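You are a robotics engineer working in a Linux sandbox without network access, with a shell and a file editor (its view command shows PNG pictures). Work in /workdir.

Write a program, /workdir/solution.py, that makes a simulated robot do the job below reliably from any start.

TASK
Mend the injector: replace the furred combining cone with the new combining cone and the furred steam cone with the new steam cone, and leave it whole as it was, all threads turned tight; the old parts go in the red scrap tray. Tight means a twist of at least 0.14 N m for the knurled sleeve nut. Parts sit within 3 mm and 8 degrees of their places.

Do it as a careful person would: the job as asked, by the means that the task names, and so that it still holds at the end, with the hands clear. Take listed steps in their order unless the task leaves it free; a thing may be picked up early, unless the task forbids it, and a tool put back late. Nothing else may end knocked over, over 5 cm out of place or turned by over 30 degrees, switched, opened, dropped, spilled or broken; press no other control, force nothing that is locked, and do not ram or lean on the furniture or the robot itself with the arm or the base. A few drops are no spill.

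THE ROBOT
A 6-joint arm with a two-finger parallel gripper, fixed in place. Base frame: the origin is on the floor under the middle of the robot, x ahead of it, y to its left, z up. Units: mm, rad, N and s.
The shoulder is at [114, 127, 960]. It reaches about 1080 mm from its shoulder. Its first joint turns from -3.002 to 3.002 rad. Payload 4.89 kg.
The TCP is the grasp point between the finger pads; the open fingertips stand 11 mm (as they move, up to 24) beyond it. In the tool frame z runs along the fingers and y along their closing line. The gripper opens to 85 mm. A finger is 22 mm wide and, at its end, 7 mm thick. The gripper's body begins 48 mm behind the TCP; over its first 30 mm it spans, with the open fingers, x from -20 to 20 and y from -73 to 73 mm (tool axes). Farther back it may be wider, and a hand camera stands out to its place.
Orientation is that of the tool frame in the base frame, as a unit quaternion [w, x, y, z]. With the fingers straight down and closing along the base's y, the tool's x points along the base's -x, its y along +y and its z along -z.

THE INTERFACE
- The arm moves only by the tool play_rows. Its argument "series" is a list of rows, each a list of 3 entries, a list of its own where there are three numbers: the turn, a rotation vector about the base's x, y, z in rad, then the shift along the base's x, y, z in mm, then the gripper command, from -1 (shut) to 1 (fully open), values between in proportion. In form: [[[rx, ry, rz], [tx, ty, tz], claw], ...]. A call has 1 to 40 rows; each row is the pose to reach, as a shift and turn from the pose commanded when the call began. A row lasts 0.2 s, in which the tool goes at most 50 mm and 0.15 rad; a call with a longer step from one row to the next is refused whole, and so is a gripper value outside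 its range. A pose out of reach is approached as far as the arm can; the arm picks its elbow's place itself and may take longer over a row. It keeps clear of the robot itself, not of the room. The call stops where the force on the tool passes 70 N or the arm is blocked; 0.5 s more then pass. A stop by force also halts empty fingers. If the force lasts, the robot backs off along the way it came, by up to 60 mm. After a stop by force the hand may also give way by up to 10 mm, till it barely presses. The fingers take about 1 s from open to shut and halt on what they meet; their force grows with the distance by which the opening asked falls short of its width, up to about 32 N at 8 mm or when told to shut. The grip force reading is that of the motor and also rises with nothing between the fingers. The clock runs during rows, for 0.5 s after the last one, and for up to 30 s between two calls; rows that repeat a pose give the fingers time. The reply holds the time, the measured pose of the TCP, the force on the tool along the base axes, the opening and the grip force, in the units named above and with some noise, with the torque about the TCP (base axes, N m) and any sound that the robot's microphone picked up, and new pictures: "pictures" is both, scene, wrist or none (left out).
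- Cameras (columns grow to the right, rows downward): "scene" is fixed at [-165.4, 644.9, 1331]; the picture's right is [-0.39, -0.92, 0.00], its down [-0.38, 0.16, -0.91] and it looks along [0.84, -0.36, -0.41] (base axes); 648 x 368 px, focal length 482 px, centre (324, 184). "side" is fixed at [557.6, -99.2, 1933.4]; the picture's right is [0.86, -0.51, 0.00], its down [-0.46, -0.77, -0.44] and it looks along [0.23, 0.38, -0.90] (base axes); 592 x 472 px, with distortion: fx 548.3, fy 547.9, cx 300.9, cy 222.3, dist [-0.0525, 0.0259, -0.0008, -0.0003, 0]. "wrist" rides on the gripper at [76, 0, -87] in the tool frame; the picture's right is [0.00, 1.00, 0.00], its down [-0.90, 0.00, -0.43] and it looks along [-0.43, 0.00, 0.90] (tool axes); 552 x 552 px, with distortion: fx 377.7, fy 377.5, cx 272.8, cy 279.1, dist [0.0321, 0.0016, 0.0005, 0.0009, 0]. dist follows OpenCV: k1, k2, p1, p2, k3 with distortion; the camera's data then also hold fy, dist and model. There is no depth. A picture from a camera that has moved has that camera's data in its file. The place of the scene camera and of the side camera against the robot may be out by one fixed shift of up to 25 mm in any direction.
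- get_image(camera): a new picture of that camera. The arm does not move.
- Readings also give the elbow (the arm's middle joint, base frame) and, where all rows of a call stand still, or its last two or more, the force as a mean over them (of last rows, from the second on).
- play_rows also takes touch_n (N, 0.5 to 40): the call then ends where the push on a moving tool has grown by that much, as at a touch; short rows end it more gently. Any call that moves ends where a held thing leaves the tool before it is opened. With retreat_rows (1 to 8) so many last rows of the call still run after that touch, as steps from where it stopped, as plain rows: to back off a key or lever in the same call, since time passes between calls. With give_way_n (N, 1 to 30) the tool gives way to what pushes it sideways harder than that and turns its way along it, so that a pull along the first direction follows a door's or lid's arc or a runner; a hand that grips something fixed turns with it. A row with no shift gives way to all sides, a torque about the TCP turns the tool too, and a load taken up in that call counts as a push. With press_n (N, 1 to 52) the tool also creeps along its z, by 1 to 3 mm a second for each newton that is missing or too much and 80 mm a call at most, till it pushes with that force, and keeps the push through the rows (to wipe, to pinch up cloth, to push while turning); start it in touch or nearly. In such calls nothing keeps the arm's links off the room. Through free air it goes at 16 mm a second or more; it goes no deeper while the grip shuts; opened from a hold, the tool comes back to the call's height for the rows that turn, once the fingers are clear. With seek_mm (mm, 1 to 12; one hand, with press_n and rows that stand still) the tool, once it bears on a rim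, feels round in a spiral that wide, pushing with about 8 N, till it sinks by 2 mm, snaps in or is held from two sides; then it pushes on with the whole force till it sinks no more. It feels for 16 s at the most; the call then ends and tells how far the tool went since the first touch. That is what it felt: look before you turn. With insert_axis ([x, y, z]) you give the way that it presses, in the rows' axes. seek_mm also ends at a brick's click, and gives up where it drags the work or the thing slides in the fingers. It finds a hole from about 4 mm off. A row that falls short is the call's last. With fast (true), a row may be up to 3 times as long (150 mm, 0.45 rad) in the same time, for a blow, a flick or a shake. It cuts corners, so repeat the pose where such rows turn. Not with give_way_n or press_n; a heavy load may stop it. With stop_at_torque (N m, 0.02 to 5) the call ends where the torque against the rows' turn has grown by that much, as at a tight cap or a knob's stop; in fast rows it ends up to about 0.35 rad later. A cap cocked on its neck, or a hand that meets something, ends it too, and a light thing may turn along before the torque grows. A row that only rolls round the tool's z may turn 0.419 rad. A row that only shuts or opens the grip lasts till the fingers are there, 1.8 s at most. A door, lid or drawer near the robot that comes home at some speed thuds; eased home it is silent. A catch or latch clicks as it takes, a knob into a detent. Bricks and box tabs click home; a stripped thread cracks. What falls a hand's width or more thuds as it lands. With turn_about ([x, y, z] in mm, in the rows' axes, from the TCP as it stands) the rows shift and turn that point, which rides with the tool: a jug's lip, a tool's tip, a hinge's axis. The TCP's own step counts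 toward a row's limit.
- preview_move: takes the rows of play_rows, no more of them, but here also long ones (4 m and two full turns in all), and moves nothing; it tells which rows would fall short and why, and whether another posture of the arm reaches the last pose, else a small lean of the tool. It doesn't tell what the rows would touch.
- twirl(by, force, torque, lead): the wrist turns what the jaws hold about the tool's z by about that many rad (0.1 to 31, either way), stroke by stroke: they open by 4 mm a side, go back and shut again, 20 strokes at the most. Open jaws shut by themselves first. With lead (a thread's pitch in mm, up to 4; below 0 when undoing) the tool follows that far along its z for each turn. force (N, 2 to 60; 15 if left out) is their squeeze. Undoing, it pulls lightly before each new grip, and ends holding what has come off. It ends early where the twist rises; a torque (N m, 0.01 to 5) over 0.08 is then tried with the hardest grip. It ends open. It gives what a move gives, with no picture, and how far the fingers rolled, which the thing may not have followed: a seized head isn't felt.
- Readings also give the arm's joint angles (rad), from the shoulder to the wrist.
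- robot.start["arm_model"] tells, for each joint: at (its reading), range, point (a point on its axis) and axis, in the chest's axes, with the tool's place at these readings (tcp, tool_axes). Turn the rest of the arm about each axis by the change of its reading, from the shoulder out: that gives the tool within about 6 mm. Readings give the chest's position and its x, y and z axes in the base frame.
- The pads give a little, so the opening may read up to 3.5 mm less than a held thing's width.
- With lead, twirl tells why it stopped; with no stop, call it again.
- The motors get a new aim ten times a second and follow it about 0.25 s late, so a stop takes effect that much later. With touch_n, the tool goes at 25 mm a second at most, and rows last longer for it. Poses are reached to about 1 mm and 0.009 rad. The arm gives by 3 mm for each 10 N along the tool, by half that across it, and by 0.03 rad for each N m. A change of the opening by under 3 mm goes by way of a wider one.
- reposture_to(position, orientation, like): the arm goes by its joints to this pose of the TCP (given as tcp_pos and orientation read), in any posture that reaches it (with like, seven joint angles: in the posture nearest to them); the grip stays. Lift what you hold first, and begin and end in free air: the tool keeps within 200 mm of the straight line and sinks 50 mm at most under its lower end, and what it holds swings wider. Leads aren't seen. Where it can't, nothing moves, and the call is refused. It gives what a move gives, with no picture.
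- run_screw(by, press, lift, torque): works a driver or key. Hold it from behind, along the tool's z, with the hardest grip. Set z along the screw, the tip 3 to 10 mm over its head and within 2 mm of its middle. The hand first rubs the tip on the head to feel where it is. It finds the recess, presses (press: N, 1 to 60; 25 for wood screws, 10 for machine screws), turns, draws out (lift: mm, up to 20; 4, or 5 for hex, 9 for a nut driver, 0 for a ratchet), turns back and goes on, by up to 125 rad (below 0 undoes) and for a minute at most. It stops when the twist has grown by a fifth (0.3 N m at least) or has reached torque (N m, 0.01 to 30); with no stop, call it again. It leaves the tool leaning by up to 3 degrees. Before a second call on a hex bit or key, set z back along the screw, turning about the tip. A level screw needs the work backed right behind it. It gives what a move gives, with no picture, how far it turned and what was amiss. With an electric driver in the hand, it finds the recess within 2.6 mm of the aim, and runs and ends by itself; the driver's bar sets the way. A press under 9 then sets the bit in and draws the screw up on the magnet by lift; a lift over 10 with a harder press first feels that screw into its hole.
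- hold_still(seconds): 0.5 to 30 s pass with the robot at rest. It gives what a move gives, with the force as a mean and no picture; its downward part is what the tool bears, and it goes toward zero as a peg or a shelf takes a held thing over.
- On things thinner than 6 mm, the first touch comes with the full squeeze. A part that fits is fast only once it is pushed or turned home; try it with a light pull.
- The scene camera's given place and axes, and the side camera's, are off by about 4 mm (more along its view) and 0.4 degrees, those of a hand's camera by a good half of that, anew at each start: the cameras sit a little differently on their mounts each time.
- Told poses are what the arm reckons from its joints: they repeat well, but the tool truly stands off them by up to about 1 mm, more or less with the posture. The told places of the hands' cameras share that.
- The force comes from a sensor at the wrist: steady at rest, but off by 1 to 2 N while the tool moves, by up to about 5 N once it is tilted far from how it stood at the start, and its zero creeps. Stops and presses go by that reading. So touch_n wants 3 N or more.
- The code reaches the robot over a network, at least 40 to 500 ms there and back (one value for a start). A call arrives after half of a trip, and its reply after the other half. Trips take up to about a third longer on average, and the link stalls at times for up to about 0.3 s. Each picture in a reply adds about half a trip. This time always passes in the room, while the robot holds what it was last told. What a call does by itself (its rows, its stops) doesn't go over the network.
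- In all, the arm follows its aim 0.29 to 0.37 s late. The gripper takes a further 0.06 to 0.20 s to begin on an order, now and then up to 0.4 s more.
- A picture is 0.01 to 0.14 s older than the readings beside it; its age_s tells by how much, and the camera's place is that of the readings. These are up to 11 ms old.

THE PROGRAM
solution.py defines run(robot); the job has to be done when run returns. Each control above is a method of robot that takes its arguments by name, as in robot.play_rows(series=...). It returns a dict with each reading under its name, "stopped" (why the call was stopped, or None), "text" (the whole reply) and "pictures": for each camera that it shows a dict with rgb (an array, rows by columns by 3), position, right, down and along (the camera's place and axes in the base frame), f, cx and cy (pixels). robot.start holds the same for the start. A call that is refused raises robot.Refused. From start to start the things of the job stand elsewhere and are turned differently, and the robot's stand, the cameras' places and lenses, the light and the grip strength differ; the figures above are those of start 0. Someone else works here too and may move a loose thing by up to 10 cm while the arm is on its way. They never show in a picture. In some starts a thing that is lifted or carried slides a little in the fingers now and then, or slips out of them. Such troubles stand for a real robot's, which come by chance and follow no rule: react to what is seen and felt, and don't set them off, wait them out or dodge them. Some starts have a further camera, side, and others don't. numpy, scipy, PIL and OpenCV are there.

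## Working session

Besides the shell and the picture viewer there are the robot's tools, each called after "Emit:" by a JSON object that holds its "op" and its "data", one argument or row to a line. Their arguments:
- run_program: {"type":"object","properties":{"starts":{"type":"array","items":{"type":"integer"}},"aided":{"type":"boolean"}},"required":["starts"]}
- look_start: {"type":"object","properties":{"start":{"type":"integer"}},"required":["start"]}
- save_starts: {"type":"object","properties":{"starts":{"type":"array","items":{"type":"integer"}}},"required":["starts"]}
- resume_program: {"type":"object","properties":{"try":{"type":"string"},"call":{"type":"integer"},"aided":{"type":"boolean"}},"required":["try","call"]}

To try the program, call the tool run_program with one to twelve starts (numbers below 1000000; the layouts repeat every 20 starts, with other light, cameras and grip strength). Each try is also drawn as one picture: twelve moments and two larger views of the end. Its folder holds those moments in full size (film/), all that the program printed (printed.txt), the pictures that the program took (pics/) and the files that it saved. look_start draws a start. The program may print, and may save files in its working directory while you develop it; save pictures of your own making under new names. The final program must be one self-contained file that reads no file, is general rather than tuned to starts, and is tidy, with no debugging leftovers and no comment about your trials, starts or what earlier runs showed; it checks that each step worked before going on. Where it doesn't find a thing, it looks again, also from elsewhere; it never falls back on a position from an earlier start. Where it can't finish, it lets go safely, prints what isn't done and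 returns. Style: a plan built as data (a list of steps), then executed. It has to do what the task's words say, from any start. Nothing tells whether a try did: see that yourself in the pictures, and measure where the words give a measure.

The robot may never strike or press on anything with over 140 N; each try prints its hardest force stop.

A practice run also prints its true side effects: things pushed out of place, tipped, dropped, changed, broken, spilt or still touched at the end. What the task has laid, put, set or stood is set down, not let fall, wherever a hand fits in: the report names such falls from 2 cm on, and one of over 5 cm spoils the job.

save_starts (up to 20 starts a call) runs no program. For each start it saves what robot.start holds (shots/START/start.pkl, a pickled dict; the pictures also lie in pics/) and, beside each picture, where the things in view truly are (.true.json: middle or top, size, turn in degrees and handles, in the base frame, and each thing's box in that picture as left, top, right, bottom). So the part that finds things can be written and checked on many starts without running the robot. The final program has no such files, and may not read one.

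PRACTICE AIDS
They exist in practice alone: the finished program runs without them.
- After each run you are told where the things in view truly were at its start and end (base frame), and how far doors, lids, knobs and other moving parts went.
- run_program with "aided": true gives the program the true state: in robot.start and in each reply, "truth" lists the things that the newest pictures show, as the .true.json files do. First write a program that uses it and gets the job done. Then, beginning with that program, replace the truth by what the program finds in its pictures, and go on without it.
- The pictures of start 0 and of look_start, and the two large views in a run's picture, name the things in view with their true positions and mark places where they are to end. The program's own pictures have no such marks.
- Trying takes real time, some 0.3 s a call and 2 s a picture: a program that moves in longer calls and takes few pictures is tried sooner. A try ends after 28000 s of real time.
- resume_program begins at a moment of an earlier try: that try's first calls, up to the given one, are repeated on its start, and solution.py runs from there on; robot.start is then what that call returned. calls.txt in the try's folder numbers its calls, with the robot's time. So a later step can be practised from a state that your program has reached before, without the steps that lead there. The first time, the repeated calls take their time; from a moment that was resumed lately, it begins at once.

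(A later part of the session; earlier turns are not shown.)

```bash
cd /workdir && wc -l src/*.py dev.py off.py tools.py && cat src/1_model.py src/2_vision.py
```

```text
  254 src/1_model.py
  344 src/2_vision.py
  115 src/3_bench.py
  144 src/4_arm.py
  122 src/5_planner.py
  360 src/6_job.py
   40 src/7_plan.py
   75 dev.py
   26 off.py
   44 tools.py
 1524 total
"""Mend the injector: swap both furred cones for the new ones and screw the sleeve nut tight again.

The job is the list PLAN at the end of this file. Everything is found with the wrist camera, which
is calibrated on the injector itself; heights are confirmed by touch. Lengths are in mm, angles in
rad. A part's pose is the middle of its head's face and its axis, from the head towards the tip.
"""
import itertools
from collections import namedtuple
from contextlib import suppress
from dataclasses import dataclass
from functools import cached_property, lru_cache

import cv2
import numpy as np
from scipy.optimize import least_squares
from scipy.spatial.transform import Rotation

UP = np.array([0.0, 0.0, 1.0])
Pose = namedtuple("Pose", "at axis")
ToolPose = namedtuple("ToolPose", "tcp axes")


class Mishap(Exception):
    """Something did not go as planned; the step can be tried again after a fresh look."""


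# ---------------------------------------------------------------- the things of the job

@dataclass(frozen=True)
class Shape:
    """A turned part. Profiles and rings are (depth below the head's face, radius)."""
    pieces: tuple       # convex stretches of the profile, the head first
    rings: tuple        # circular edges that show on the head's face
    seat: float         # height of the head's face over the bench when the part is home
    depths: tuple = ()  # how far the fingertips may reach down the upright head, best first
    sag: float = 0.0    # how steeply the axis points down when the part lies on its side

    @property
    def head(self):
        return self.pieces[0][-1][0]

    @property
    def radius(self):
        return self.pieces[0][-1][1]

    @property
    def length(self):
        return self.pieces[-1][-1][0]

    @property
    def jaws(self):
        """The opening at which the fingers pass by the head."""
        return 2 * self.radius + 8


SLEEVE = Shape(pieces=(((0, 11.3), (2.3, 13.5), (42, 13.6)),),
               rings=((0, 11.3), (0, 3.0)), seat=112, depths=(32, 24, 16))
COMBINING = Shape(pieces=(((0, 7.0), (0.5, 7.5), (13, 7.5)), ((13, 5.2), (20, 5.2), (28, 3.3))),
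                  rings=((0, 7.0), (0, 5.0), (1.2, 3.9)), seat=92, depths=(11, 9, 7), sag=0.26)
STEAM = Shape(pieces=(((0, 4.9), (1.2, 6.0), (15, 6.0)), ((15, 3.6), (22, 2.2))),
              rings=((0, 4.9), (0, 3.8), (1.4, 2.4), (1.2, 6.0)), seat=107, depths=(12, 9, 7))
MOUTH = Shape(pieces=(((0, 9.0), (9, 9.5)),), rings=((0, 9.0), (0, 6.4), (1.2, 5.3)), seat=79)

Part = namedtuple("Part", "name shape colour")
BODY = Part("injector body", MOUTH, "brass")
NUT = Part("sleeve nut", SLEEVE, "brass")
OLD_STEAM = Part("furred steam cone", STEAM, "furred")
OLD_COMBINING = Part("furred combining cone", COMBINING, "furred")
NEW_STEAM = Part("new steam cone", STEAM, "brass")
NEW_COMBINING = Part("new combining cone", COMBINING, "brass")
PARTS = (NUT, OLD_STEAM, OLD_COMBINING, NEW_STEAM, NEW_COMBINING)

Slab = namedtuple("Slab", "name colour length width height")
TRAY = Slab("scrap tray", "red", 150, 110, 28)
BASE = Slab("injector base", "blue", 110, 80, 23)
BOARD = Slab("cone board", "pale", 150, 90, 10)
TRAY_FLOOR = 4
BOARD_SOCKETS = ((0, 10, 21), (45, 11.5, 26))  # (place along the board, radius, height)
PIPES = (84, 22, 62)                           # length, width and height of the injector's branches
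COLUMN = (15, 120)                             # radius and height of the injector itself
TALL = 300                                     # height given to whatever is not recognised

THREAD_PITCH = 1.0
TIGHT_TORQUE = 0.19   # N m; the job asks for 0.14 at least
LEAST_TORQUE = 0.17   # N m that the tightened nut must be felt to resist
STROKE = 2.4          # how far the hand swings in one stroke of a twirl
TWIRL_OPENING = 42
TOUCH_FORCE = 4       # N
SEATING_FORCE = 8     # N
HOVER = 52            # height over a grip from which the hand comes straight down
FLOOR_GAP = 1.5       # between the fingertips and the surface on which a part lies
MOST_CANT = 0.9       # largest angle between fingers and cone at which it can still be fitted
LEAST_CLARITY = 0.07
LEAST_OVERLAP = 0.55
ATTEMPTS = 6


# ---------------------------------------------------------------- geometry

def unit(vector):
    return vector / np.linalg.norm(vector, axis=-1, keepdims=True)


def level(angle):
    """Horizontal unit vector(s) with the given heading."""
    return np.stack([np.cos(angle), np.sin(angle), np.zeros_like(angle, dtype=float)], axis=-1)


def heading(vector):
    return np.arctan2(vector[..., 1], vector[..., 0])


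def wrap(angle):
    return (angle + np.pi) % (2 * np.pi) - np.pi


def grid(*ranges):
    return np.array(list(itertools.product(*ranges)), dtype=float)


def tool_axes(yaw, lean=0.0):
    """Tool pointing down with its camera facing along yaw; lean swings the fingers that way."""
    yaw, lean = np.broadcast_arrays(np.asarray(yaw, float), np.asarray(lean, float))
    y = level(yaw + np.pi / 2)
    z = level(yaw) * np.sin(lean)[..., None] - UP * np.cos(lean)[..., None]
    return np.stack([np.cross(y, z), y, z], axis=-1)


def spokes(axis, count):
    """Unit vectors all round the axis (or axes), at right angles to it."""
    first = unit(np.cross(axis, [0.31, 0.89, 0.33]))
    second = np.cross(axis, first)
    angles = np.linspace(0, 2 * np.pi, count, endpoint=False)[:, None]
    return first[..., None, :] * np.cos(angles) + second[..., None, :] * np.sin(angles)


def outline(shape, pose):
    """Points on each convex piece of a part."""
    around = spokes(pose.axis, 16)
    return [np.concatenate([pose.at + depth * pose.axis + radius * around for depth, radius in piece])
            for piece in shape.pieces]


def middle(shape, pose):
    return pose.at + pose.axis * shape.length / 2


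def underside(shape, pose):
    return min(pose.at[2] + depth * pose.axis[2] - radius * np.hypot(pose.axis[0], pose.axis[1])
               for piece in shape.pieces for depth, radius in piece)


def resting(shape, centre, axis, floor):
    """Pose of a part that rests on a level surface with its middle over a given spot."""
    at = np.array([centre[0], centre[1], 0.0]) - axis * shape.length / 2
    return Pose(at + UP * (floor - underside(shape, Pose(at, axis))), axis)


def lying_axis(angle, sag):
    return level(angle) * np.cos(sag) - UP * np.sin(sag)


def is_upright(pose):
    return pose.axis[2] < -0.8


def climb(score, start, steps, halvings):
    """Pattern search for the best of score, which rates a batch of parameter rows."""
    best, steps = np.array(start, float), np.array(steps, float)
    moves = np.vstack([np.eye(len(best)), -np.eye(len(best))])
    top = score(best[None])[0]
    for _ in range(halvings):
        for _ in range(8):
            trials = best + moves * steps
            scores = score(trials)
            if scores.max() <= top:
                break
            best, top = trials[scores.argmax()], scores.max()
        steps /= 2
    return best, top


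# ---------------------------------------------------------------- the hand

PAD_HALF_WIDTH = 11
PAD_LENGTH = 38


def fingertip(opening):
    """How far the fingertips stand beyond the TCP; they swing on links as the hand shuts."""
    return np.sqrt(57.2 ** 2 - (opening / 2 - 5.5) ** 2) - 32.7


def hand_boxes(opening):
    """Boxes (lower corner, upper corner) in the tool frame that hold the fingers and their links."""
    half, tip = opening / 2, fingertip(opening)
    one_side = [((-11, half, tip - 7), (11, half + 7.5, tip)),
                ((-11, half, tip - PAD_LENGTH), (11, half + 13, tip - 7)),
                ((-20, half, tip - 54), (20, half + 32, tip - PAD_LENGTH)),
                ((-22, 0, -100), (22, 76, min(tip - 54, -40)))]
    return one_side + [((low[0], -high[1], low[2]), (high[0], -low[1], high[2])) for low, high in one_side]


@lru_cache(maxsize=None)
def hand_points(*openings):
    """Points on the outside of the hand at these openings, dense on the fingers and padded farther back."""
    camera, plug = ((38, -24, -122), (105, 24, -76)), ((-61, -24, -124), (-33, 24, -74))
    pads = [box for opening in openings for box in hand_boxes(opening) if box[1][2] > -10]
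    links = [box for box in hand_boxes(max(openings)) if box not in pads]
    points = [43 * spokes(UP, 14) - UP * back for back in (95, 130, 170, 210, 250, 290)]
    for boxes, spacing, faces in ((pads, 4, 2), (links + [camera, plug], 20, 1)):
        for low, high in boxes:
            lattice = grid(*[np.linspace(a, b, int(np.ceil((b - a) / spacing)) + 1) for a, b in zip(low, high)])
            points.append(lattice[(np.isclose(lattice, low) | np.isclose(lattice, high)).sum(axis=1) >= faces])
    return np.concatenate(points).astype(np.float32)


Hold = namedtuple("Hold", "at cant")  # a part in the hand: its face in the tool frame, its axis' angle to the fingers


def held_axis(cant):
    return np.stack([np.sin(cant), np.zeros_like(cant, dtype=float), np.cos(cant)], axis=-1)


def held_pose(tool, hold):
    return Pose(tool.tcp + tool.axes @ hold.at, tool.axes @ held_axis(hold.cant))


def hold_of(tool, pose):
    at, axis = (pose.at - tool.tcp) @ tool.axes, pose.axis @ tool.axes
    return Hold(at * (1, 0, 1), np.arctan2(axis[0], axis[2]))


def axes_round(axis, closing, cant):
    """Tool axes with the fingers closing along one direction and canted to a part's axis."""
    across, cant = np.cross(closing, axis), np.asarray(cant)[..., None]
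    z = axis * np.cos(cant) - across * np.sin(cant)
    return np.stack([np.cross(closing, z), np.broadcast_to(closing, z.shape), z], axis=-1)


def carrying(hold, pose, closing):
    """The tool pose(s) that bring a held part to a pose."""
    axes = axes_round(pose.axis, closing, hold.cant)
    return ToolPose(pose.at - axes @ hold.at, axes)


def shifted(tool, shift):
    return ToolPose(tool.tcp + shift, tool.axes)


def entry(batch, index):
    return type(batch)(*(field[index] for field in batch))


# ---------------------------------------------------------------- pictures

class Optics:
    """What is learnt about the wrist camera: its colour cast and the error (shift, turn) of its mount."""

    def __init__(self, picture):
        log = np.log(cv2.blur(picture["rgb"], (5, 5)).reshape(-1, 3) + 6.0)
        chroma = log - log[:, 1:2]
        grey = np.abs(chroma).max(axis=1) < 0.2
        self.cast = np.median(chroma[grey & (log[:, 1] > np.percentile(log[grey, 1], 40))], axis=0)
        self.mount = np.zeros(6)


class View:
    """One undistorted, colour-balanced wrist picture."""

    def __init__(self, picture, tool, opening, optics):
        self.tool, self.opening, self.optics = tool, opening, optics
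        self.lens = np.array([[picture["f"], 0, picture["cx"]],
                              [0, picture.get("fy", picture["f"]), picture["cy"]], [0, 0, 1]])
        self.told_position = np.array(picture["position"], float)
        self.told_axes = np.column_stack([picture["right"], picture["down"], picture["along"]])
        rgb = cv2.undistort(picture["rgb"], self.lens, np.array(picture.get("dist", [0] * 5), float))
        self.log = np.log(cv2.GaussianBlur(rgb.astype(np.float32), (0, 0), 0.6) + 6) - optics.cast.astype(np.float32)
        smooth = cv2.GaussianBlur(self.log, (0, 0), 0.6)
        self.bright = smooth[..., 1]
        self.yellowness = smooth[..., 1] - smooth[..., 2]
        self.redness = smooth[..., 0] - smooth[..., 1]
        self.place_camera()

    def place_camera(self):
        self.position = self.told_position + self.told_axes @ self.optics.mount[:3]
        self.axes = self.told_axes @ Rotation.from_rotvec(self.optics.mount[3:]).as_matrix()

    def pixels(self, points):
        seen = (points - self.position) @ (self.axes @ self.lens.T)
        return seen[..., :2] / np.maximum(seen[..., 2:], 1.0)

    def mm_per_pixel(self, point):
        return max((point - self.position) @ self.axes[:, 2], 1.0) / self.lens[0, 0]

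    def sample(self, image, points):
        flat = self.pixels(points).astype(np.float32).reshape(-1, 2)
        rows = np.resize(flat, (len(flat) // 1024 + 1, 1024, 2))
        values = cv2.remap(image, rows, None, cv2.INTER_LINEAR)
        return values.reshape(-1, *image.shape[2:])[:len(flat)].reshape(points.shape[:-1] + image.shape[2:])

    def flatten(self, image, area, height):
        """The image laid out on a level plane, on the cells of an Area."""
        cells = np.column_stack([[area.step, 0, 0], [0, area.step, 0],
                                 np.append(area.corner, height) - self.position])
        seen = self.lens @ self.axes.T @ cells
        return cv2.warpPerspective(image.astype(np.float32), seen, (area.size, area.size),
                                   flags=cv2.INTER_LINEAR | cv2.WARP_INVERSE_MAP)

    def shows(self, point):
        return self.sample(self.free, point[None])[0] > 0.5

    @cached_property
    def free(self):
        """1 where the picture shows the room, 0 on its border and where the hand hides it."""
        mask = np.zeros(self.bright.shape, np.uint8)
        mask[8:-8, 8:-8] = 1
        for low, high in hand_boxes(self.opening):
            corners = grid(*zip(np.array(low) - 2.5, np.array(high) + 2.5))
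            pixels = self.pixels(self.tool.tcp + corners @ self.tool.axes.T)
            cv2.fillConvexPoly(mask, cv2.convexHull(np.clip(pixels, -3000, 3000).astype(np.int32)), 0)
        return mask.astype(np.float32)

    @cached_property
    def wood(self):
        warmth = self.yellowness + self.redness
        return (warmth > 0.075) & (self.yellowness > -0.04) & (self.redness > 0.04) & (self.redness < 0.4)

    @cached_property
    def red(self):
        return (self.redness > 0.4) & (self.yellowness < 0.22)

    @cached_property
    def blue(self):
        return (self.yellowness < -0.22) & (self.redness < -0.18)

    @cached_property
    def pale(self):
        wood = self.wood & (self.yellowness < 0.4) & (self.free > 0)
        if wood.sum() < 500:
            return wood
        return wood & (self.bright > np.percentile(self.bright[wood], 30) + 0.55)

    @cached_property
    def brass(self):
        """0 to 1: how much yellower than the wood round it a pixel is, or whether it glints."""
        plain = (self.wood & (self.yellowness < 0.36)).astype(np.float32)
        share = cv2.blur(plain, (61, 61)) + 0.02
        background = (cv2.blur(self.yellowness * plain, (61, 61)) + 0.02 * 0.18) / share
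        yellow = np.clip((self.yellowness - background - 0.08) / 0.26, 0, 1) * (self.redness < 0.7)
        glint = (self.bright > 5.45) & (self.redness < 0.04) & (self.yellowness > 0.08)
        return np.maximum(yellow, glint).astype(np.float32)

    @cached_property
    def furred(self):
        """0 to 1: how well a pixel matches the grey-green of scale."""
        grey = np.clip((0.03 - self.redness) / 0.06, 0, 1) * (self.redness > -0.3)
        return (grey * np.clip((self.yellowness + 0.2) / 0.1, 0, 1)).astype(np.float32)


class Area:
    """A square of cells on the bench; arrays over it are indexed [y, x]."""

    def __init__(self, centre, reach, step):
        self.step, self.size = step, int(2 * reach / step)
        self.corner = np.array(centre[:2], float) - reach

    def cells(self, points):
        return (np.asarray(points)[..., :2] - self.corner) / self.step

    def places(self, cells):
        return self.corner + np.asarray(cells) * self.step

    def look_up(self, values, points, *leading):
        cells = np.clip(np.rint(self.cells(points)), 0, self.size - 1).astype(int)
        return values[(*leading, cells[..., 1], cells[..., 0])]


def blobs(mask, least_area):
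    contours, _ = cv2.findContours(mask.astype(np.uint8), cv2.RETR_EXTERNAL, cv2.CHAIN_APPROX_SIMPLE)
    return [contour for contour in contours if cv2.contourArea(contour) >= least_area]


def disc(radius):
    return cv2.getStructuringElement(cv2.MORPH_ELLIPSE, (2 * radius + 1, 2 * radius + 1))


# ---------------------------------------------------------------- finding slabs

class Placed(namedtuple("Placed", "centre yaw")):
    """Where a slab stands: the middle of its foot and the heading of its long side."""

    def points(self, along, across):
        """Points of its foot on a grid of places along and across it."""
        return self.centre + grid(along, across) @ level(self.yaw + np.array([0, np.pi / 2]))


def footprints(views, slab, area, bench):
    """Per cell: how many views show the slab's colour both at its foot and top, and how many could."""
    votes = np.zeros((2, area.size, area.size), np.float32)
    for view in views:
        solid = np.zeros(view.bright.shape, np.uint8)
        mask = cv2.morphologyEx(getattr(view, slab.colour).astype(np.uint8), cv2.MORPH_OPEN, disc(1))
        for contour in blobs(mask, 150):
            slab_sized = cv2.minEnclosingCircle(contour)[1] < 0.8 * slab.length * view.lens[0, 0] / (view.position[2] - bench)
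            cv2.drawContours(solid, [cv2.convexHull(contour) if slab_sized else contour], -1, 1, cv2.FILLED)
        for count, image in zip(votes, (solid * view.free, view.free)):
            count += np.minimum(*[view.flatten(image, area, bench + rise) for rise in (0, slab.height)])
    return votes


def find_slab(views, slab, area, bench):
    """Where a rectangle of the slab's colour and size stands, or None."""
    shown, seen = footprints(views, slab, area, bench)
    mask = (shown > 0.6 * seen) & (shown > min(len(views), 2) - 0.5)
    mask = cv2.morphologyEx(mask.astype(np.uint8), cv2.MORPH_CLOSE, disc(int(6 / area.step)))
    found = []
    for contour in blobs(mask, 0.35 * slab.length * slab.width / area.step ** 2):
        cell, sides, degrees = cv2.minAreaRect(contour)
        yaw = np.radians(degrees + (90 if sides[1] > sides[0] else 0))
        misfit = np.abs((np.sort(sides) + 1) * area.step - (slab.width, slab.length)).sum()
        found.append((misfit, Placed(np.append(area.places(cell), bench), yaw)))
    misfit, placed = min(found, key=lambda fit: fit[0], default=(np.inf, None))
    return placed if misfit < 30 else None


def find_bench_height(views, area, heights):
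    """The height at which two views agree best on a tray-sized red patch, or None."""
    def agreement(height):
        if find_slab(views, TRAY, area, height) is None:
            return 0.0
        shown, seen = footprints(views, TRAY, area, height)
        return (shown > 1.5).sum() / ((shown > 0.5) & (seen > 1.5)).sum()

    agreements = [agreement(height) for height in heights]
    return heights[int(np.argmax(agreements))] if max(agreements) > 0.6 else None


# ---------------------------------------------------------------- finding parts

def edge_strength(view, at, axis, rings, near_side_only=False):
    """Mean strength (0 to 1) of the picture's edges on the rings, for a batch of poses."""
    around = spokes(axis, 32)
    gap = 0.9 * view.mm_per_pixel(at.mean(axis=0))
    weight = np.ones(around.shape[:-1])
    if near_side_only:
        towards = view.position - at
        towards = unit(towards - axis * (towards * axis).sum(axis=-1, keepdims=True))
        weight = np.clip((around * towards[:, None]).sum(axis=-1) - 0.4, 0, 1)
    total = 0.0
    for depth, radius in rings:
        centres = (at + depth * axis)[:, None]
        inner, outer = (view.sample(view.log, centres + (radius + side) * around) for side in (-gap, gap))
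        step = np.linalg.norm(inner - outer, axis=-1)
        total = total + (weight * step / (step + 0.3)).sum(axis=-1) / weight.sum(axis=-1)
    return total / len(rings)


def spot_rings(view, shape, guess, reach):
    """Middle of an upright part's face, sought at the height of guess, and how clear it stands out."""
    def strength(shifts):
        at = guess + np.pad(shifts, ((0, 0), (0, 1)))
        return edge_strength(view, at, -UP, shape.rings)

    step = 1.2 * view.mm_per_pixel(guess)
    line = np.arange(-reach, reach + step, step)
    shifts = grid(line, line)
    strengths = strength(shifts)
    shift, top = climb(strength, shifts[strengths.argmax()], (step / 2, step / 2), 4)
    return guess + np.append(shift, 0), top - np.median(strengths)


def triangulate(views, spots, height, doubt):
    """The point where the sight lines to the spots meet, near a height; and their worst miss."""
    rows, values = [UP[None] * 0.3 / doubt], [[height * 0.3 / doubt]]
    for view, spot in zip(views, spots):
        sight = unit(spot - view.position)
        rows.append(np.eye(3) - np.outer(sight, sight))
        values.append(rows[-1] @ spot)
    point = np.linalg.lstsq(np.vstack(rows), np.concatenate(values), rcond=None)[0]
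    return point, max(np.linalg.norm(row @ point - value) for row, value in zip(rows[1:], values[1:]))


def solve_mount(views, pixels, point, height_doubt):
    """Correct the camera's mount so that one point explains the pixels; gives the point and misfit."""
    mount = views[0].optics.mount

    def residuals(values):
        mount[:] = values[3:]
        errors = []
        for view, pixel in zip(views, pixels):
            view.place_camera()
            errors.append((view.pixels(values[:3]) - pixel) * view.mm_per_pixel(point) / 0.15)
        return np.concatenate(errors + [values[3:6] / 3, values[6:] / 0.005, [(values[2] - point[2]) / height_doubt]])

    best = least_squares(residuals, np.concatenate([point, mount]), x_scale=[1] * 6 + [0.005] * 3).x
    return best[:3], 0.15 * np.abs(residuals(best)[:2 * len(views)]).max()


class Silhouettes:
    """Compares a part's outline with the patches of its colour round one place in several views."""
    SIZE = 112

    def __init__(self, views, part, centre):
        self.shape, self.patches = part.shape, []
        for view in views:
            if not view.shows(centre):
                continue
            zoom = view.mm_per_pixel(centre) * self.SIZE / (2.4 * part.shape.length)
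            offset = self.SIZE / 2 - zoom * view.pixels(centre)
            warp = np.column_stack([zoom * np.eye(2), offset])
            may_hide = view.blue | view.red
            colour, weight = (cv2.warpAffine(image.astype(np.float32), warp, (self.SIZE, self.SIZE))
                              for image in (getattr(view, part.colour), view.free * (1 - 0.6 * may_hide)))
            self.patches.append((view, zoom, offset, colour, weight, (2 * colour - 1) * weight))

    def masks(self, pose):
        pieces = outline(self.shape, pose)
        for view, zoom, offset, *_ in self.patches:
            mask = np.zeros((self.SIZE, self.SIZE), np.uint8)
            for piece in pieces:
                pixels = (16 * (view.pixels(piece) * zoom + offset)).astype(np.int32)
                cv2.fillConvexPoly(mask, cv2.convexHull(pixels), 1, shift=4)
            yield mask

    def gain(self, pose):
        return sum(float((mask * patch[-1]).sum()) for mask, patch in zip(self.masks(pose), self.patches))

    def overlap(self, pose):
        """Share of the outline and of the colour round it that coincide, in the better views."""
        shares = []
        for mask, (*_, colour, weight, _) in zip(self.masks(pose), self.patches):
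            near = cv2.dilate(mask, disc(12))
            shares.append((mask * colour * weight).sum() / (np.maximum(mask, near * colour) * weight + 1e-6).sum())
        return float(np.mean(sorted(shares)[len(shares) // 3:]))


def fit_part(views, part, centre, floors):
    """Best pose of a part resting near centre, standing on either end or lying; and its overlap."""
    shape, silhouettes = part.shape, Silhouettes(views, part, centre)
    if len(silhouettes.patches) < min(len(views), 2):
        return None, 0.0
    fits = []
    for sag, floor in itertools.product({np.pi / 2, -np.pi / 2, 0.0, shape.sag}, floors):
        def pose(values):
            return resting(shape, values, lying_axis(values[2], sag), floor)

        def gain(rows):
            return np.array([silhouettes.gain(pose(row)) for row in rows])

        angles = [0.0] if abs(sag) > 1 else np.arange(0, 2 * np.pi, np.pi / 6)
        starts = grid([centre[0]], [centre[1]], angles)
        starts[:, :2] += level(starts[:, 2])[:, :2] * np.cos(sag) * 0.1 * shape.length
        best, top = climb(gain, starts[gain(starts).argmax()], (2.4, 2.4, 0.24), 4)
        fits.append((top, pose(best)))
    best = max(fits, key=lambda fit: fit[0])[1]
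    return best, silhouettes.overlap(best)


def colour_spots(views, colour, bench):
    """Points at which several views agree on a small patch of the colour, the clearest first."""
    sights = []
    for index, view in enumerate(views):
        mask = cv2.morphologyEx((getattr(view, colour) * view.free > 0.5).astype(np.uint8), cv2.MORPH_CLOSE, disc(2))
        for pixel, radius in map(cv2.minEnclosingCircle, blobs(cv2.morphologyEx(mask, cv2.MORPH_OPEN, disc(1)), 20)):
            if radius < 36:
                sights.append((index, view.position, unit(view.axes @ np.linalg.solve(view.lens, (*pixel, 1)))))
    if not sights:
        return []
    owners, eyes, rays = map(np.array, zip(*sights))
    heights = bench + np.arange(6, 150, 4)[:, None]
    points = (eyes + rays * ((heights - eyes[:, 2]) / rays[:, 2])[..., None]).reshape(-1, 3)
    agreement = np.clip(1 - np.linalg.norm(np.cross(points[:, None] - eyes, rays), axis=-1) / 9, 0, 1)
    spots = []
    while True:
        support = sum(agreement[:, owners == index].max(axis=1) for index in set(owners))
        if support.max() < 1.4:
            return spots
        spots.append(points[support.argmax()])
        agreement[:, agreement[support.argmax()] > 0] = 0


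def fit_hold(view, shape, hold):
    """How a part really sits in the fingers, from its rings; it may have slid since it was gripped."""
    tool = view.tool

    def strength(rows):
        at = tool.tcp + (hold.at + rows[:, :1] * (1, 0, 0) + rows[:, 1:2] * (0, 0, 1)) @ tool.axes.T
        axis = held_axis(hold.cant + rows[:, 2]) @ tool.axes.T
        face = edge_strength(view, at, axis, shape.rings)
        shoulder = edge_strength(view, at, axis, ((shape.head, shape.radius),), near_side_only=True)
        return face + 0.3 * shoulder - 0.004 * np.hypot.reduce(rows / (0.5, 1.5, 0.03), axis=1)

    rows = grid(np.arange(-5, 5.1, 0.5), np.arange(-3, 12.1, 1.0), np.arange(-0.4, 0.41, 0.1))
    best, _ = climb(strength, rows[strength(rows).argmax()], (0.25, 0.5, 0.05), 3)
    return Hold(hold.at + (best[0], 0, best[1]), hold.cant + best[2])
```

```bash
cd /workdir && cat src/3_bench.py src/4_arm.py
```

```text
# ---------------------------------------------------------------- the map of the bench

Post = namedtuple("Post", "top radius")  # an upright cylinder; top is the middle of its upper end


class Bench:
    """What stands where, from a survey: level prisms for large things and posts for small ones."""
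    HEIGHT_WEIGHT = 3  # heights are known better than outlines, so a gap above a thing counts more

    def __init__(self, views, centre, height):
        self.views, self.height, self.area = views, height, Area(centre, 480, 1.5)
        self.slabs = {slab: find_slab(views, slab, self.area, height) for slab in (TRAY, BASE, BOARD)}
        for slab in (TRAY, BASE):
            if self.slabs[slab] is None:
                raise Mishap(f"the {slab.name} is not in view")
        self.map_prisms()
        self.sockets = self.find_sockets()
        self.spots = {colour: [spot for spot in colour_spots(views, colour, height)
                               if spot[2] < height + 48 and self.area.look_up(self.searchable, spot)]
                      for colour in ("brass", "furred")}
        self.loose = [Post(spot + UP * 18, 10) for spots in self.spots.values() for spot in spots]

    def rectangle(self, slab, length, width):
        mask = np.zeros((self.area.size,) * 2, np.uint8)
        if self.slabs[slab] is not None:
            corners = self.slabs[slab].points((-length / 2, length / 2), (-width / 2, width / 2))
            cv2.fillConvexPoly(mask, cv2.convexHull((16 * self.area.cells(corners)).astype(np.int32)), 1, shift=4)
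        return mask > 0

    def distance_to(self, mask):
        return cv2.distanceTransform((~mask).astype(np.uint8), cv2.DIST_L2, 5) * self.area.step

    def large_patches(self, mask, radius):
        """Those patches of the mask that are somewhere as wide as a disc of this radius."""
        mask = cv2.morphologyEx(mask.astype(np.uint8), cv2.MORPH_OPEN, disc(2))
        _, labels = cv2.connectedComponents(mask)
        return np.isin(labels, np.unique(labels[self.distance_to(mask == 0) > radius]))

    def depth_behind_edge(self, wood):
        """Per cell: how far it lies behind the bench's straight front edge."""
        places = self.area.places(np.moveaxis(np.indices(wood.shape)[::-1], 0, -1))
        normals = level(heading(self.slabs[BASE].centre) + np.arange(-0.9, 0.9, 0.015))[:, :2]
        edges, inner = np.percentile(places[wood][::17] @ normals.T, (0.5, 8), axis=0)
        best = np.argmin(inner - edges)
        return places @ normals[best] - edges[best]

    def map_prisms(self):
        seen = sum(view.flatten(view.free, self.area, self.height) for view in self.views)
        wood = sum(view.flatten(view.free * view.wood, self.area, self.height) for view in self.views)
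        plain = self.large_patches((wood > 0.6 * seen) & (seen > 0.9), 20)
        depth = self.depth_behind_edge(plain)
        tray, base, board = (self.rectangle(slab, slab.length, slab.width) for slab in (TRAY, BASE, BOARD))
        inside = self.rectangle(TRAY, TRAY.length - 14, TRAY.width - 14)
        pipes = self.rectangle(BASE, *PIPES[:2])
        off_slabs = self.distance_to(tray | base | board) > 12
        strange = self.large_patches((wood < 0.7) & (depth > 5) & off_slabs, 15)
        _, regions = cv2.connectedComponents((~strange).astype(np.uint8))
        tall = regions != self.area.look_up(regions, self.slabs[BASE].centre)
        prisms = ((TRAY_FLOOR, tray), (TRAY.height, tray & ~inside), (BASE.height, base),
                  (PIPES[2], pipes), (BOARD.height, board), (TALL, tall))
        self.rises = np.array([rise for rise, _ in prisms], np.float32)
        self.distances = np.stack([self.distance_to(mask) - self.distance_to(~mask) for _, mask in prisms], axis=-1)
        self.spare = np.minimum(self.distance_to(~plain), np.minimum(depth, self.distances.min(axis=-1)))
        self.searchable = (depth > -5) & ~tall & ~pipes

    def find_sockets(self):
        """The board's sockets; of its two ways round, the one that puts them on dark holes."""
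        board = self.slabs[BOARD]
        if board is None:
            return []
        ways = [[Post(board.centre + way * along * level(board.yaw) + UP * rise, radius)
                 for along, radius, rise in BOARD_SOCKETS] for way in (1, -1)]
        views = [view for view in self.views if all(view.shows(posts[-1].top) for posts in ways)]
        return min(ways, key=lambda posts: sum(view.sample(view.bright, posts[-1].top + 2 * spokes(UP, 8)).mean()
                                               for view in views))

    def floors(self, spot):
        """Heights of the level surfaces on which something at this spot may rest."""
        gaps = self.area.look_up(self.distances, spot)
        rises = [rise for rise, gap in zip(self.rises, gaps) if gap < 8 and rise < TRAY.height]
        return self.height + np.array(rises + ([0] if gaps[:-1].min() > -8 else []), float)

    def in_tray(self, point):
        return self.area.look_up(self.distances, point)[0] < 0

    def spare_spots(self, near, count):
        """Points on the bare bench with much room round them, not far from a given one."""
        places = near * (1, 1, 0) + grid(*[np.arange(-240, 241, 20)] * 2, [self.height])
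        room = np.min([self.area.look_up(self.spare, places)]
                      + [np.hypot(*(places - post.top)[:, :2].T) - post.radius for post in self.loose], axis=0)
        return places[np.argsort(np.linalg.norm(places - near, axis=1) / 15 - np.minimum(room, 55))[:count]]

    def forget_loose(self, point, radius):
        self.loose = [post for post in self.loose if np.hypot(*(post.top - point)[:2]) > radius]

    def clearance(self, points, target=None):
        """Distance of each point from all that stands here, bar the posts at the target."""
        rise = self.HEIGHT_WEIGHT * (points[..., 2] - self.height)
        over = rise[..., None] - self.HEIGHT_WEIGHT * self.rises
        least = np.minimum(rise, np.maximum(self.area.look_up(self.distances, points), over).min(axis=-1))
        column = Post(self.slabs[BASE].centre + UP * COLUMN[1], COLUMN[0])
        for top, radius in self.sockets + self.loose + [column]:
            if target is None or np.hypot(*(top - target)[:2]) > radius - 3:
                beside = np.hypot(points[..., 0] - top[0], points[..., 1] - top[1]) - radius
                least = np.minimum(least, np.maximum(beside, self.HEIGHT_WEIGHT * (points[..., 2] - top[2])))
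        return least

    def tray_stands_still(self, view):
        """Whether the view shows the tray's red all round its rim, where the survey had it."""
        rim = self.slabs[TRAY].points(*[np.linspace(6 - side / 2, side / 2 - 6, 12)
                                        for side in (TRAY.length, TRAY.width)]) + UP * TRAY.height
        shown = view.sample(view.free, rim) > 0.5
        return shown.mean() > 0.4 and view.sample(view.red.astype(np.float32), rim)[shown].mean() > 0.88


# ---------------------------------------------------------------- the arm

Posture = namedtuple("Posture", "slack turn roll joints")
Load = namedtuple("Load", "part hold")


class Reach:
    """The arm's kinematics in closed form, with its sizes taken from the robot's own model."""
    NEAREST = 270  # with the forearm's end any nearer, the elbow swings back into the robot's body

    def __init__(self, start):
        model = start["arm_model"]
        points, axes = np.array(model["point"]), np.array(model["axis"])
        base, shoulder, _, elbow, forearm, wrist, flange = points
        self.origin = np.array(start["chest position"]) + base @ np.array(start["chest axes"])
        self.length = sum(np.linalg.norm(np.cross(link, axes[1])) for link in (elbow - shoulder, forearm - elbow))
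        self.offset = (wrist - base) @ axes[1]
        self.link = abs((flange - wrist) @ axes[5])
        self.hand = (np.array(model["tcp"]) - wrist) @ axes[6]
        self.roll_limit = model["range"][6][1]

    def posture(self, tool):
        """Reach to spare, first and last joint angle, and the places of the three wrist joints."""
        x, z = tool.axes[..., 0], tool.axes[..., 2]
        wrist = tool.tcp - self.hand * z - self.origin
        radius = np.maximum(np.hypot(wrist[..., 0], wrist[..., 1]), self.offset)
        turn = heading(wrist) - np.arcsin(self.offset / radius)
        side = level(turn + np.pi / 2)
        inward = unit(np.cross(side, z))
        forearm = wrist + self.link * inward - self.offset * side
        roll = np.arctan2((np.cross(inward, x) * z).sum(axis=-1), (inward * x).sum(axis=-1))
        joints = self.origin + np.stack([wrist, wrist + self.link * inward, forearm], axis=-2)
        slack = np.minimum(self.length - np.linalg.norm(forearm, axis=-1),
                           np.linalg.norm(forearm[..., :2], axis=-1) - self.NEAREST)
        return Posture(slack, turn, roll, joints)

    def above(self, tool, rise):
        """The pose raised by rise, or by as much as the arm can reach."""
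        while rise > 0 and self.posture(shifted(tool, UP * rise)).slack < 3:
            rise -= 2
        return shifted(tool, UP * rise)

    def blendable(self, tool):
        """A pose as place, tilt and yaw; the yaw is wound so that the wrist stays in its range."""
        swing = np.cross(-UP, tool.axes[:, 2])
        tilt = swing / np.sinc(np.arccos(np.clip(-tool.axes[2, 2], -1, 1)) / np.pi)
        yaw = heading(Rotation.from_rotvec(-tilt).apply(tool.axes[:, 1])) - np.pi / 2
        posture = self.posture(tool)
        wound = posture.turn - posture.roll
        return np.array([*tool.tcp, *tilt[:2], wound + wrap(yaw - wound)])


def path_through(corners):
    """Tool poses, one row of motion apart, through blendable poses; it lingers at each corner."""
    states = []
    for start, end in zip(corners, corners[1:]):
        change = end - start
        rows = int(np.ceil(max(np.linalg.norm(change[:3]) / 36, (np.hypot(*change[3:5]) + abs(change[5])) / 0.135)))
        if rows:
            states += list(np.linspace(start, end, rows + 1)[1:]) + [end]
    states = np.array(states or corners[-1:])
    tilts = Rotation.from_rotvec(np.pad(states[:, 3:5], ((0, 0), (0, 1)))).as_matrix()
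    return ToolPose(states[:, :3], tilts @ tool_axes(states[:, 5]))


class Arm:
    """The robot's controls, the newest readings and what the hand holds."""
    STILL = (np.zeros(3), np.zeros(3))

    def __init__(self, robot):
        self.robot, self.reading = robot, robot.start
        self.claw, self.load = 1.0, None

    @property
    def tool(self):
        w, x, y, z = self.reading["orientation"]
        return ToolPose(np.array(self.reading["tcp_pos"], float), Rotation.from_quat([x, y, z, w]).as_matrix())

    @property
    def opening(self):
        return self.reading["gripper_width"]

    def command(self, control, **arguments):
        """Make one call; gives why it stopped early, or None."""
        try:
            self.reading = getattr(self.robot, control)(**arguments)
        except self.robot.Refused as refusal:
            raise Mishap(f"a move was refused ({refusal})") from refusal
        return self.reading["stopped"]

    def play(self, rows, **options):
        series = [[np.asarray(turn).tolist(), np.asarray(shift).tolist(), self.claw] for turn, shift in rows]
        stopped = self.command("play_rows", series=series, **options)
        if self.load and stopped:
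            self.command("hold_still", seconds=0.6)
        if self.load and not self.spans(self.load.part, 4):
            part, self.load = self.load.part, None
            raise Mishap(f"the {part.name} slipped out of the fingers")
        return stopped

    def spans(self, part, tolerance):
        return abs(self.opening - 2 * part.shape.radius) < tolerance

    def follow(self, path):
        while len(path.tcp):
            start = self.tool
            turns = Rotation.from_matrix(path.axes[:40] @ start.axes.T).as_rotvec()
            count = np.append(np.linalg.norm(turns, axis=1) > 2.8, True).argmax()
            if stopped := self.play(zip(turns[:count], path.tcp[:count] - start.tcp)):
                raise Mishap(f"a move was stopped ({stopped})")
            if np.linalg.norm(self.tool.tcp - path.tcp[count - 1]) > 8:
                raise Mishap("the arm fell short of its goal")
            path = entry(path, slice(count, None))

    def slide_to(self, goal, step, **options):
        """Line up with the goal, then go straight up or down to it; gives why it stopped, or None."""
        start = self.tool
        turn, shift = Rotation.from_matrix(goal.axes @ start.axes.T).as_rotvec(), goal.tcp - start.tcp
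        count = int(np.clip(np.ceil(abs(shift[2]) / step), 1, 38))
        return self.play([(turn, shift * (1, 1, share)) for share in np.linspace(0, 1, count + 1)], **options)

    def feel_to(self, goal, step):
        """Go down to the goal unless something is touched; tells whether it was."""
        return self.slide_to(goal, step, touch_n=TOUCH_FORCE) is not None

    def press(self, force, **options):
        self.play([self.STILL] * 6, press_n=force, insert_axis=[0, 0, -1], **options)

    def set_opening(self, opening):
        self.load, claw = None, float(np.clip(opening / 42.5 - 1, -1, 1))
        if claw != self.claw:
            self.claw = claw
            self.play([self.STILL])

    def twirl(self, angle, **options):
        stopped = self.command("twirl", by=angle, lead=float(np.sign(angle)) * THREAD_PITCH, **options)
        self.claw = -1.0 if self.spans(NUT, 4) else self.opening / 42.5 - 1
        return stopped

    def picture(self):
        self.play([self.STILL], pictures="wrist")
        return self.reading["pictures"]["wrist"]
```

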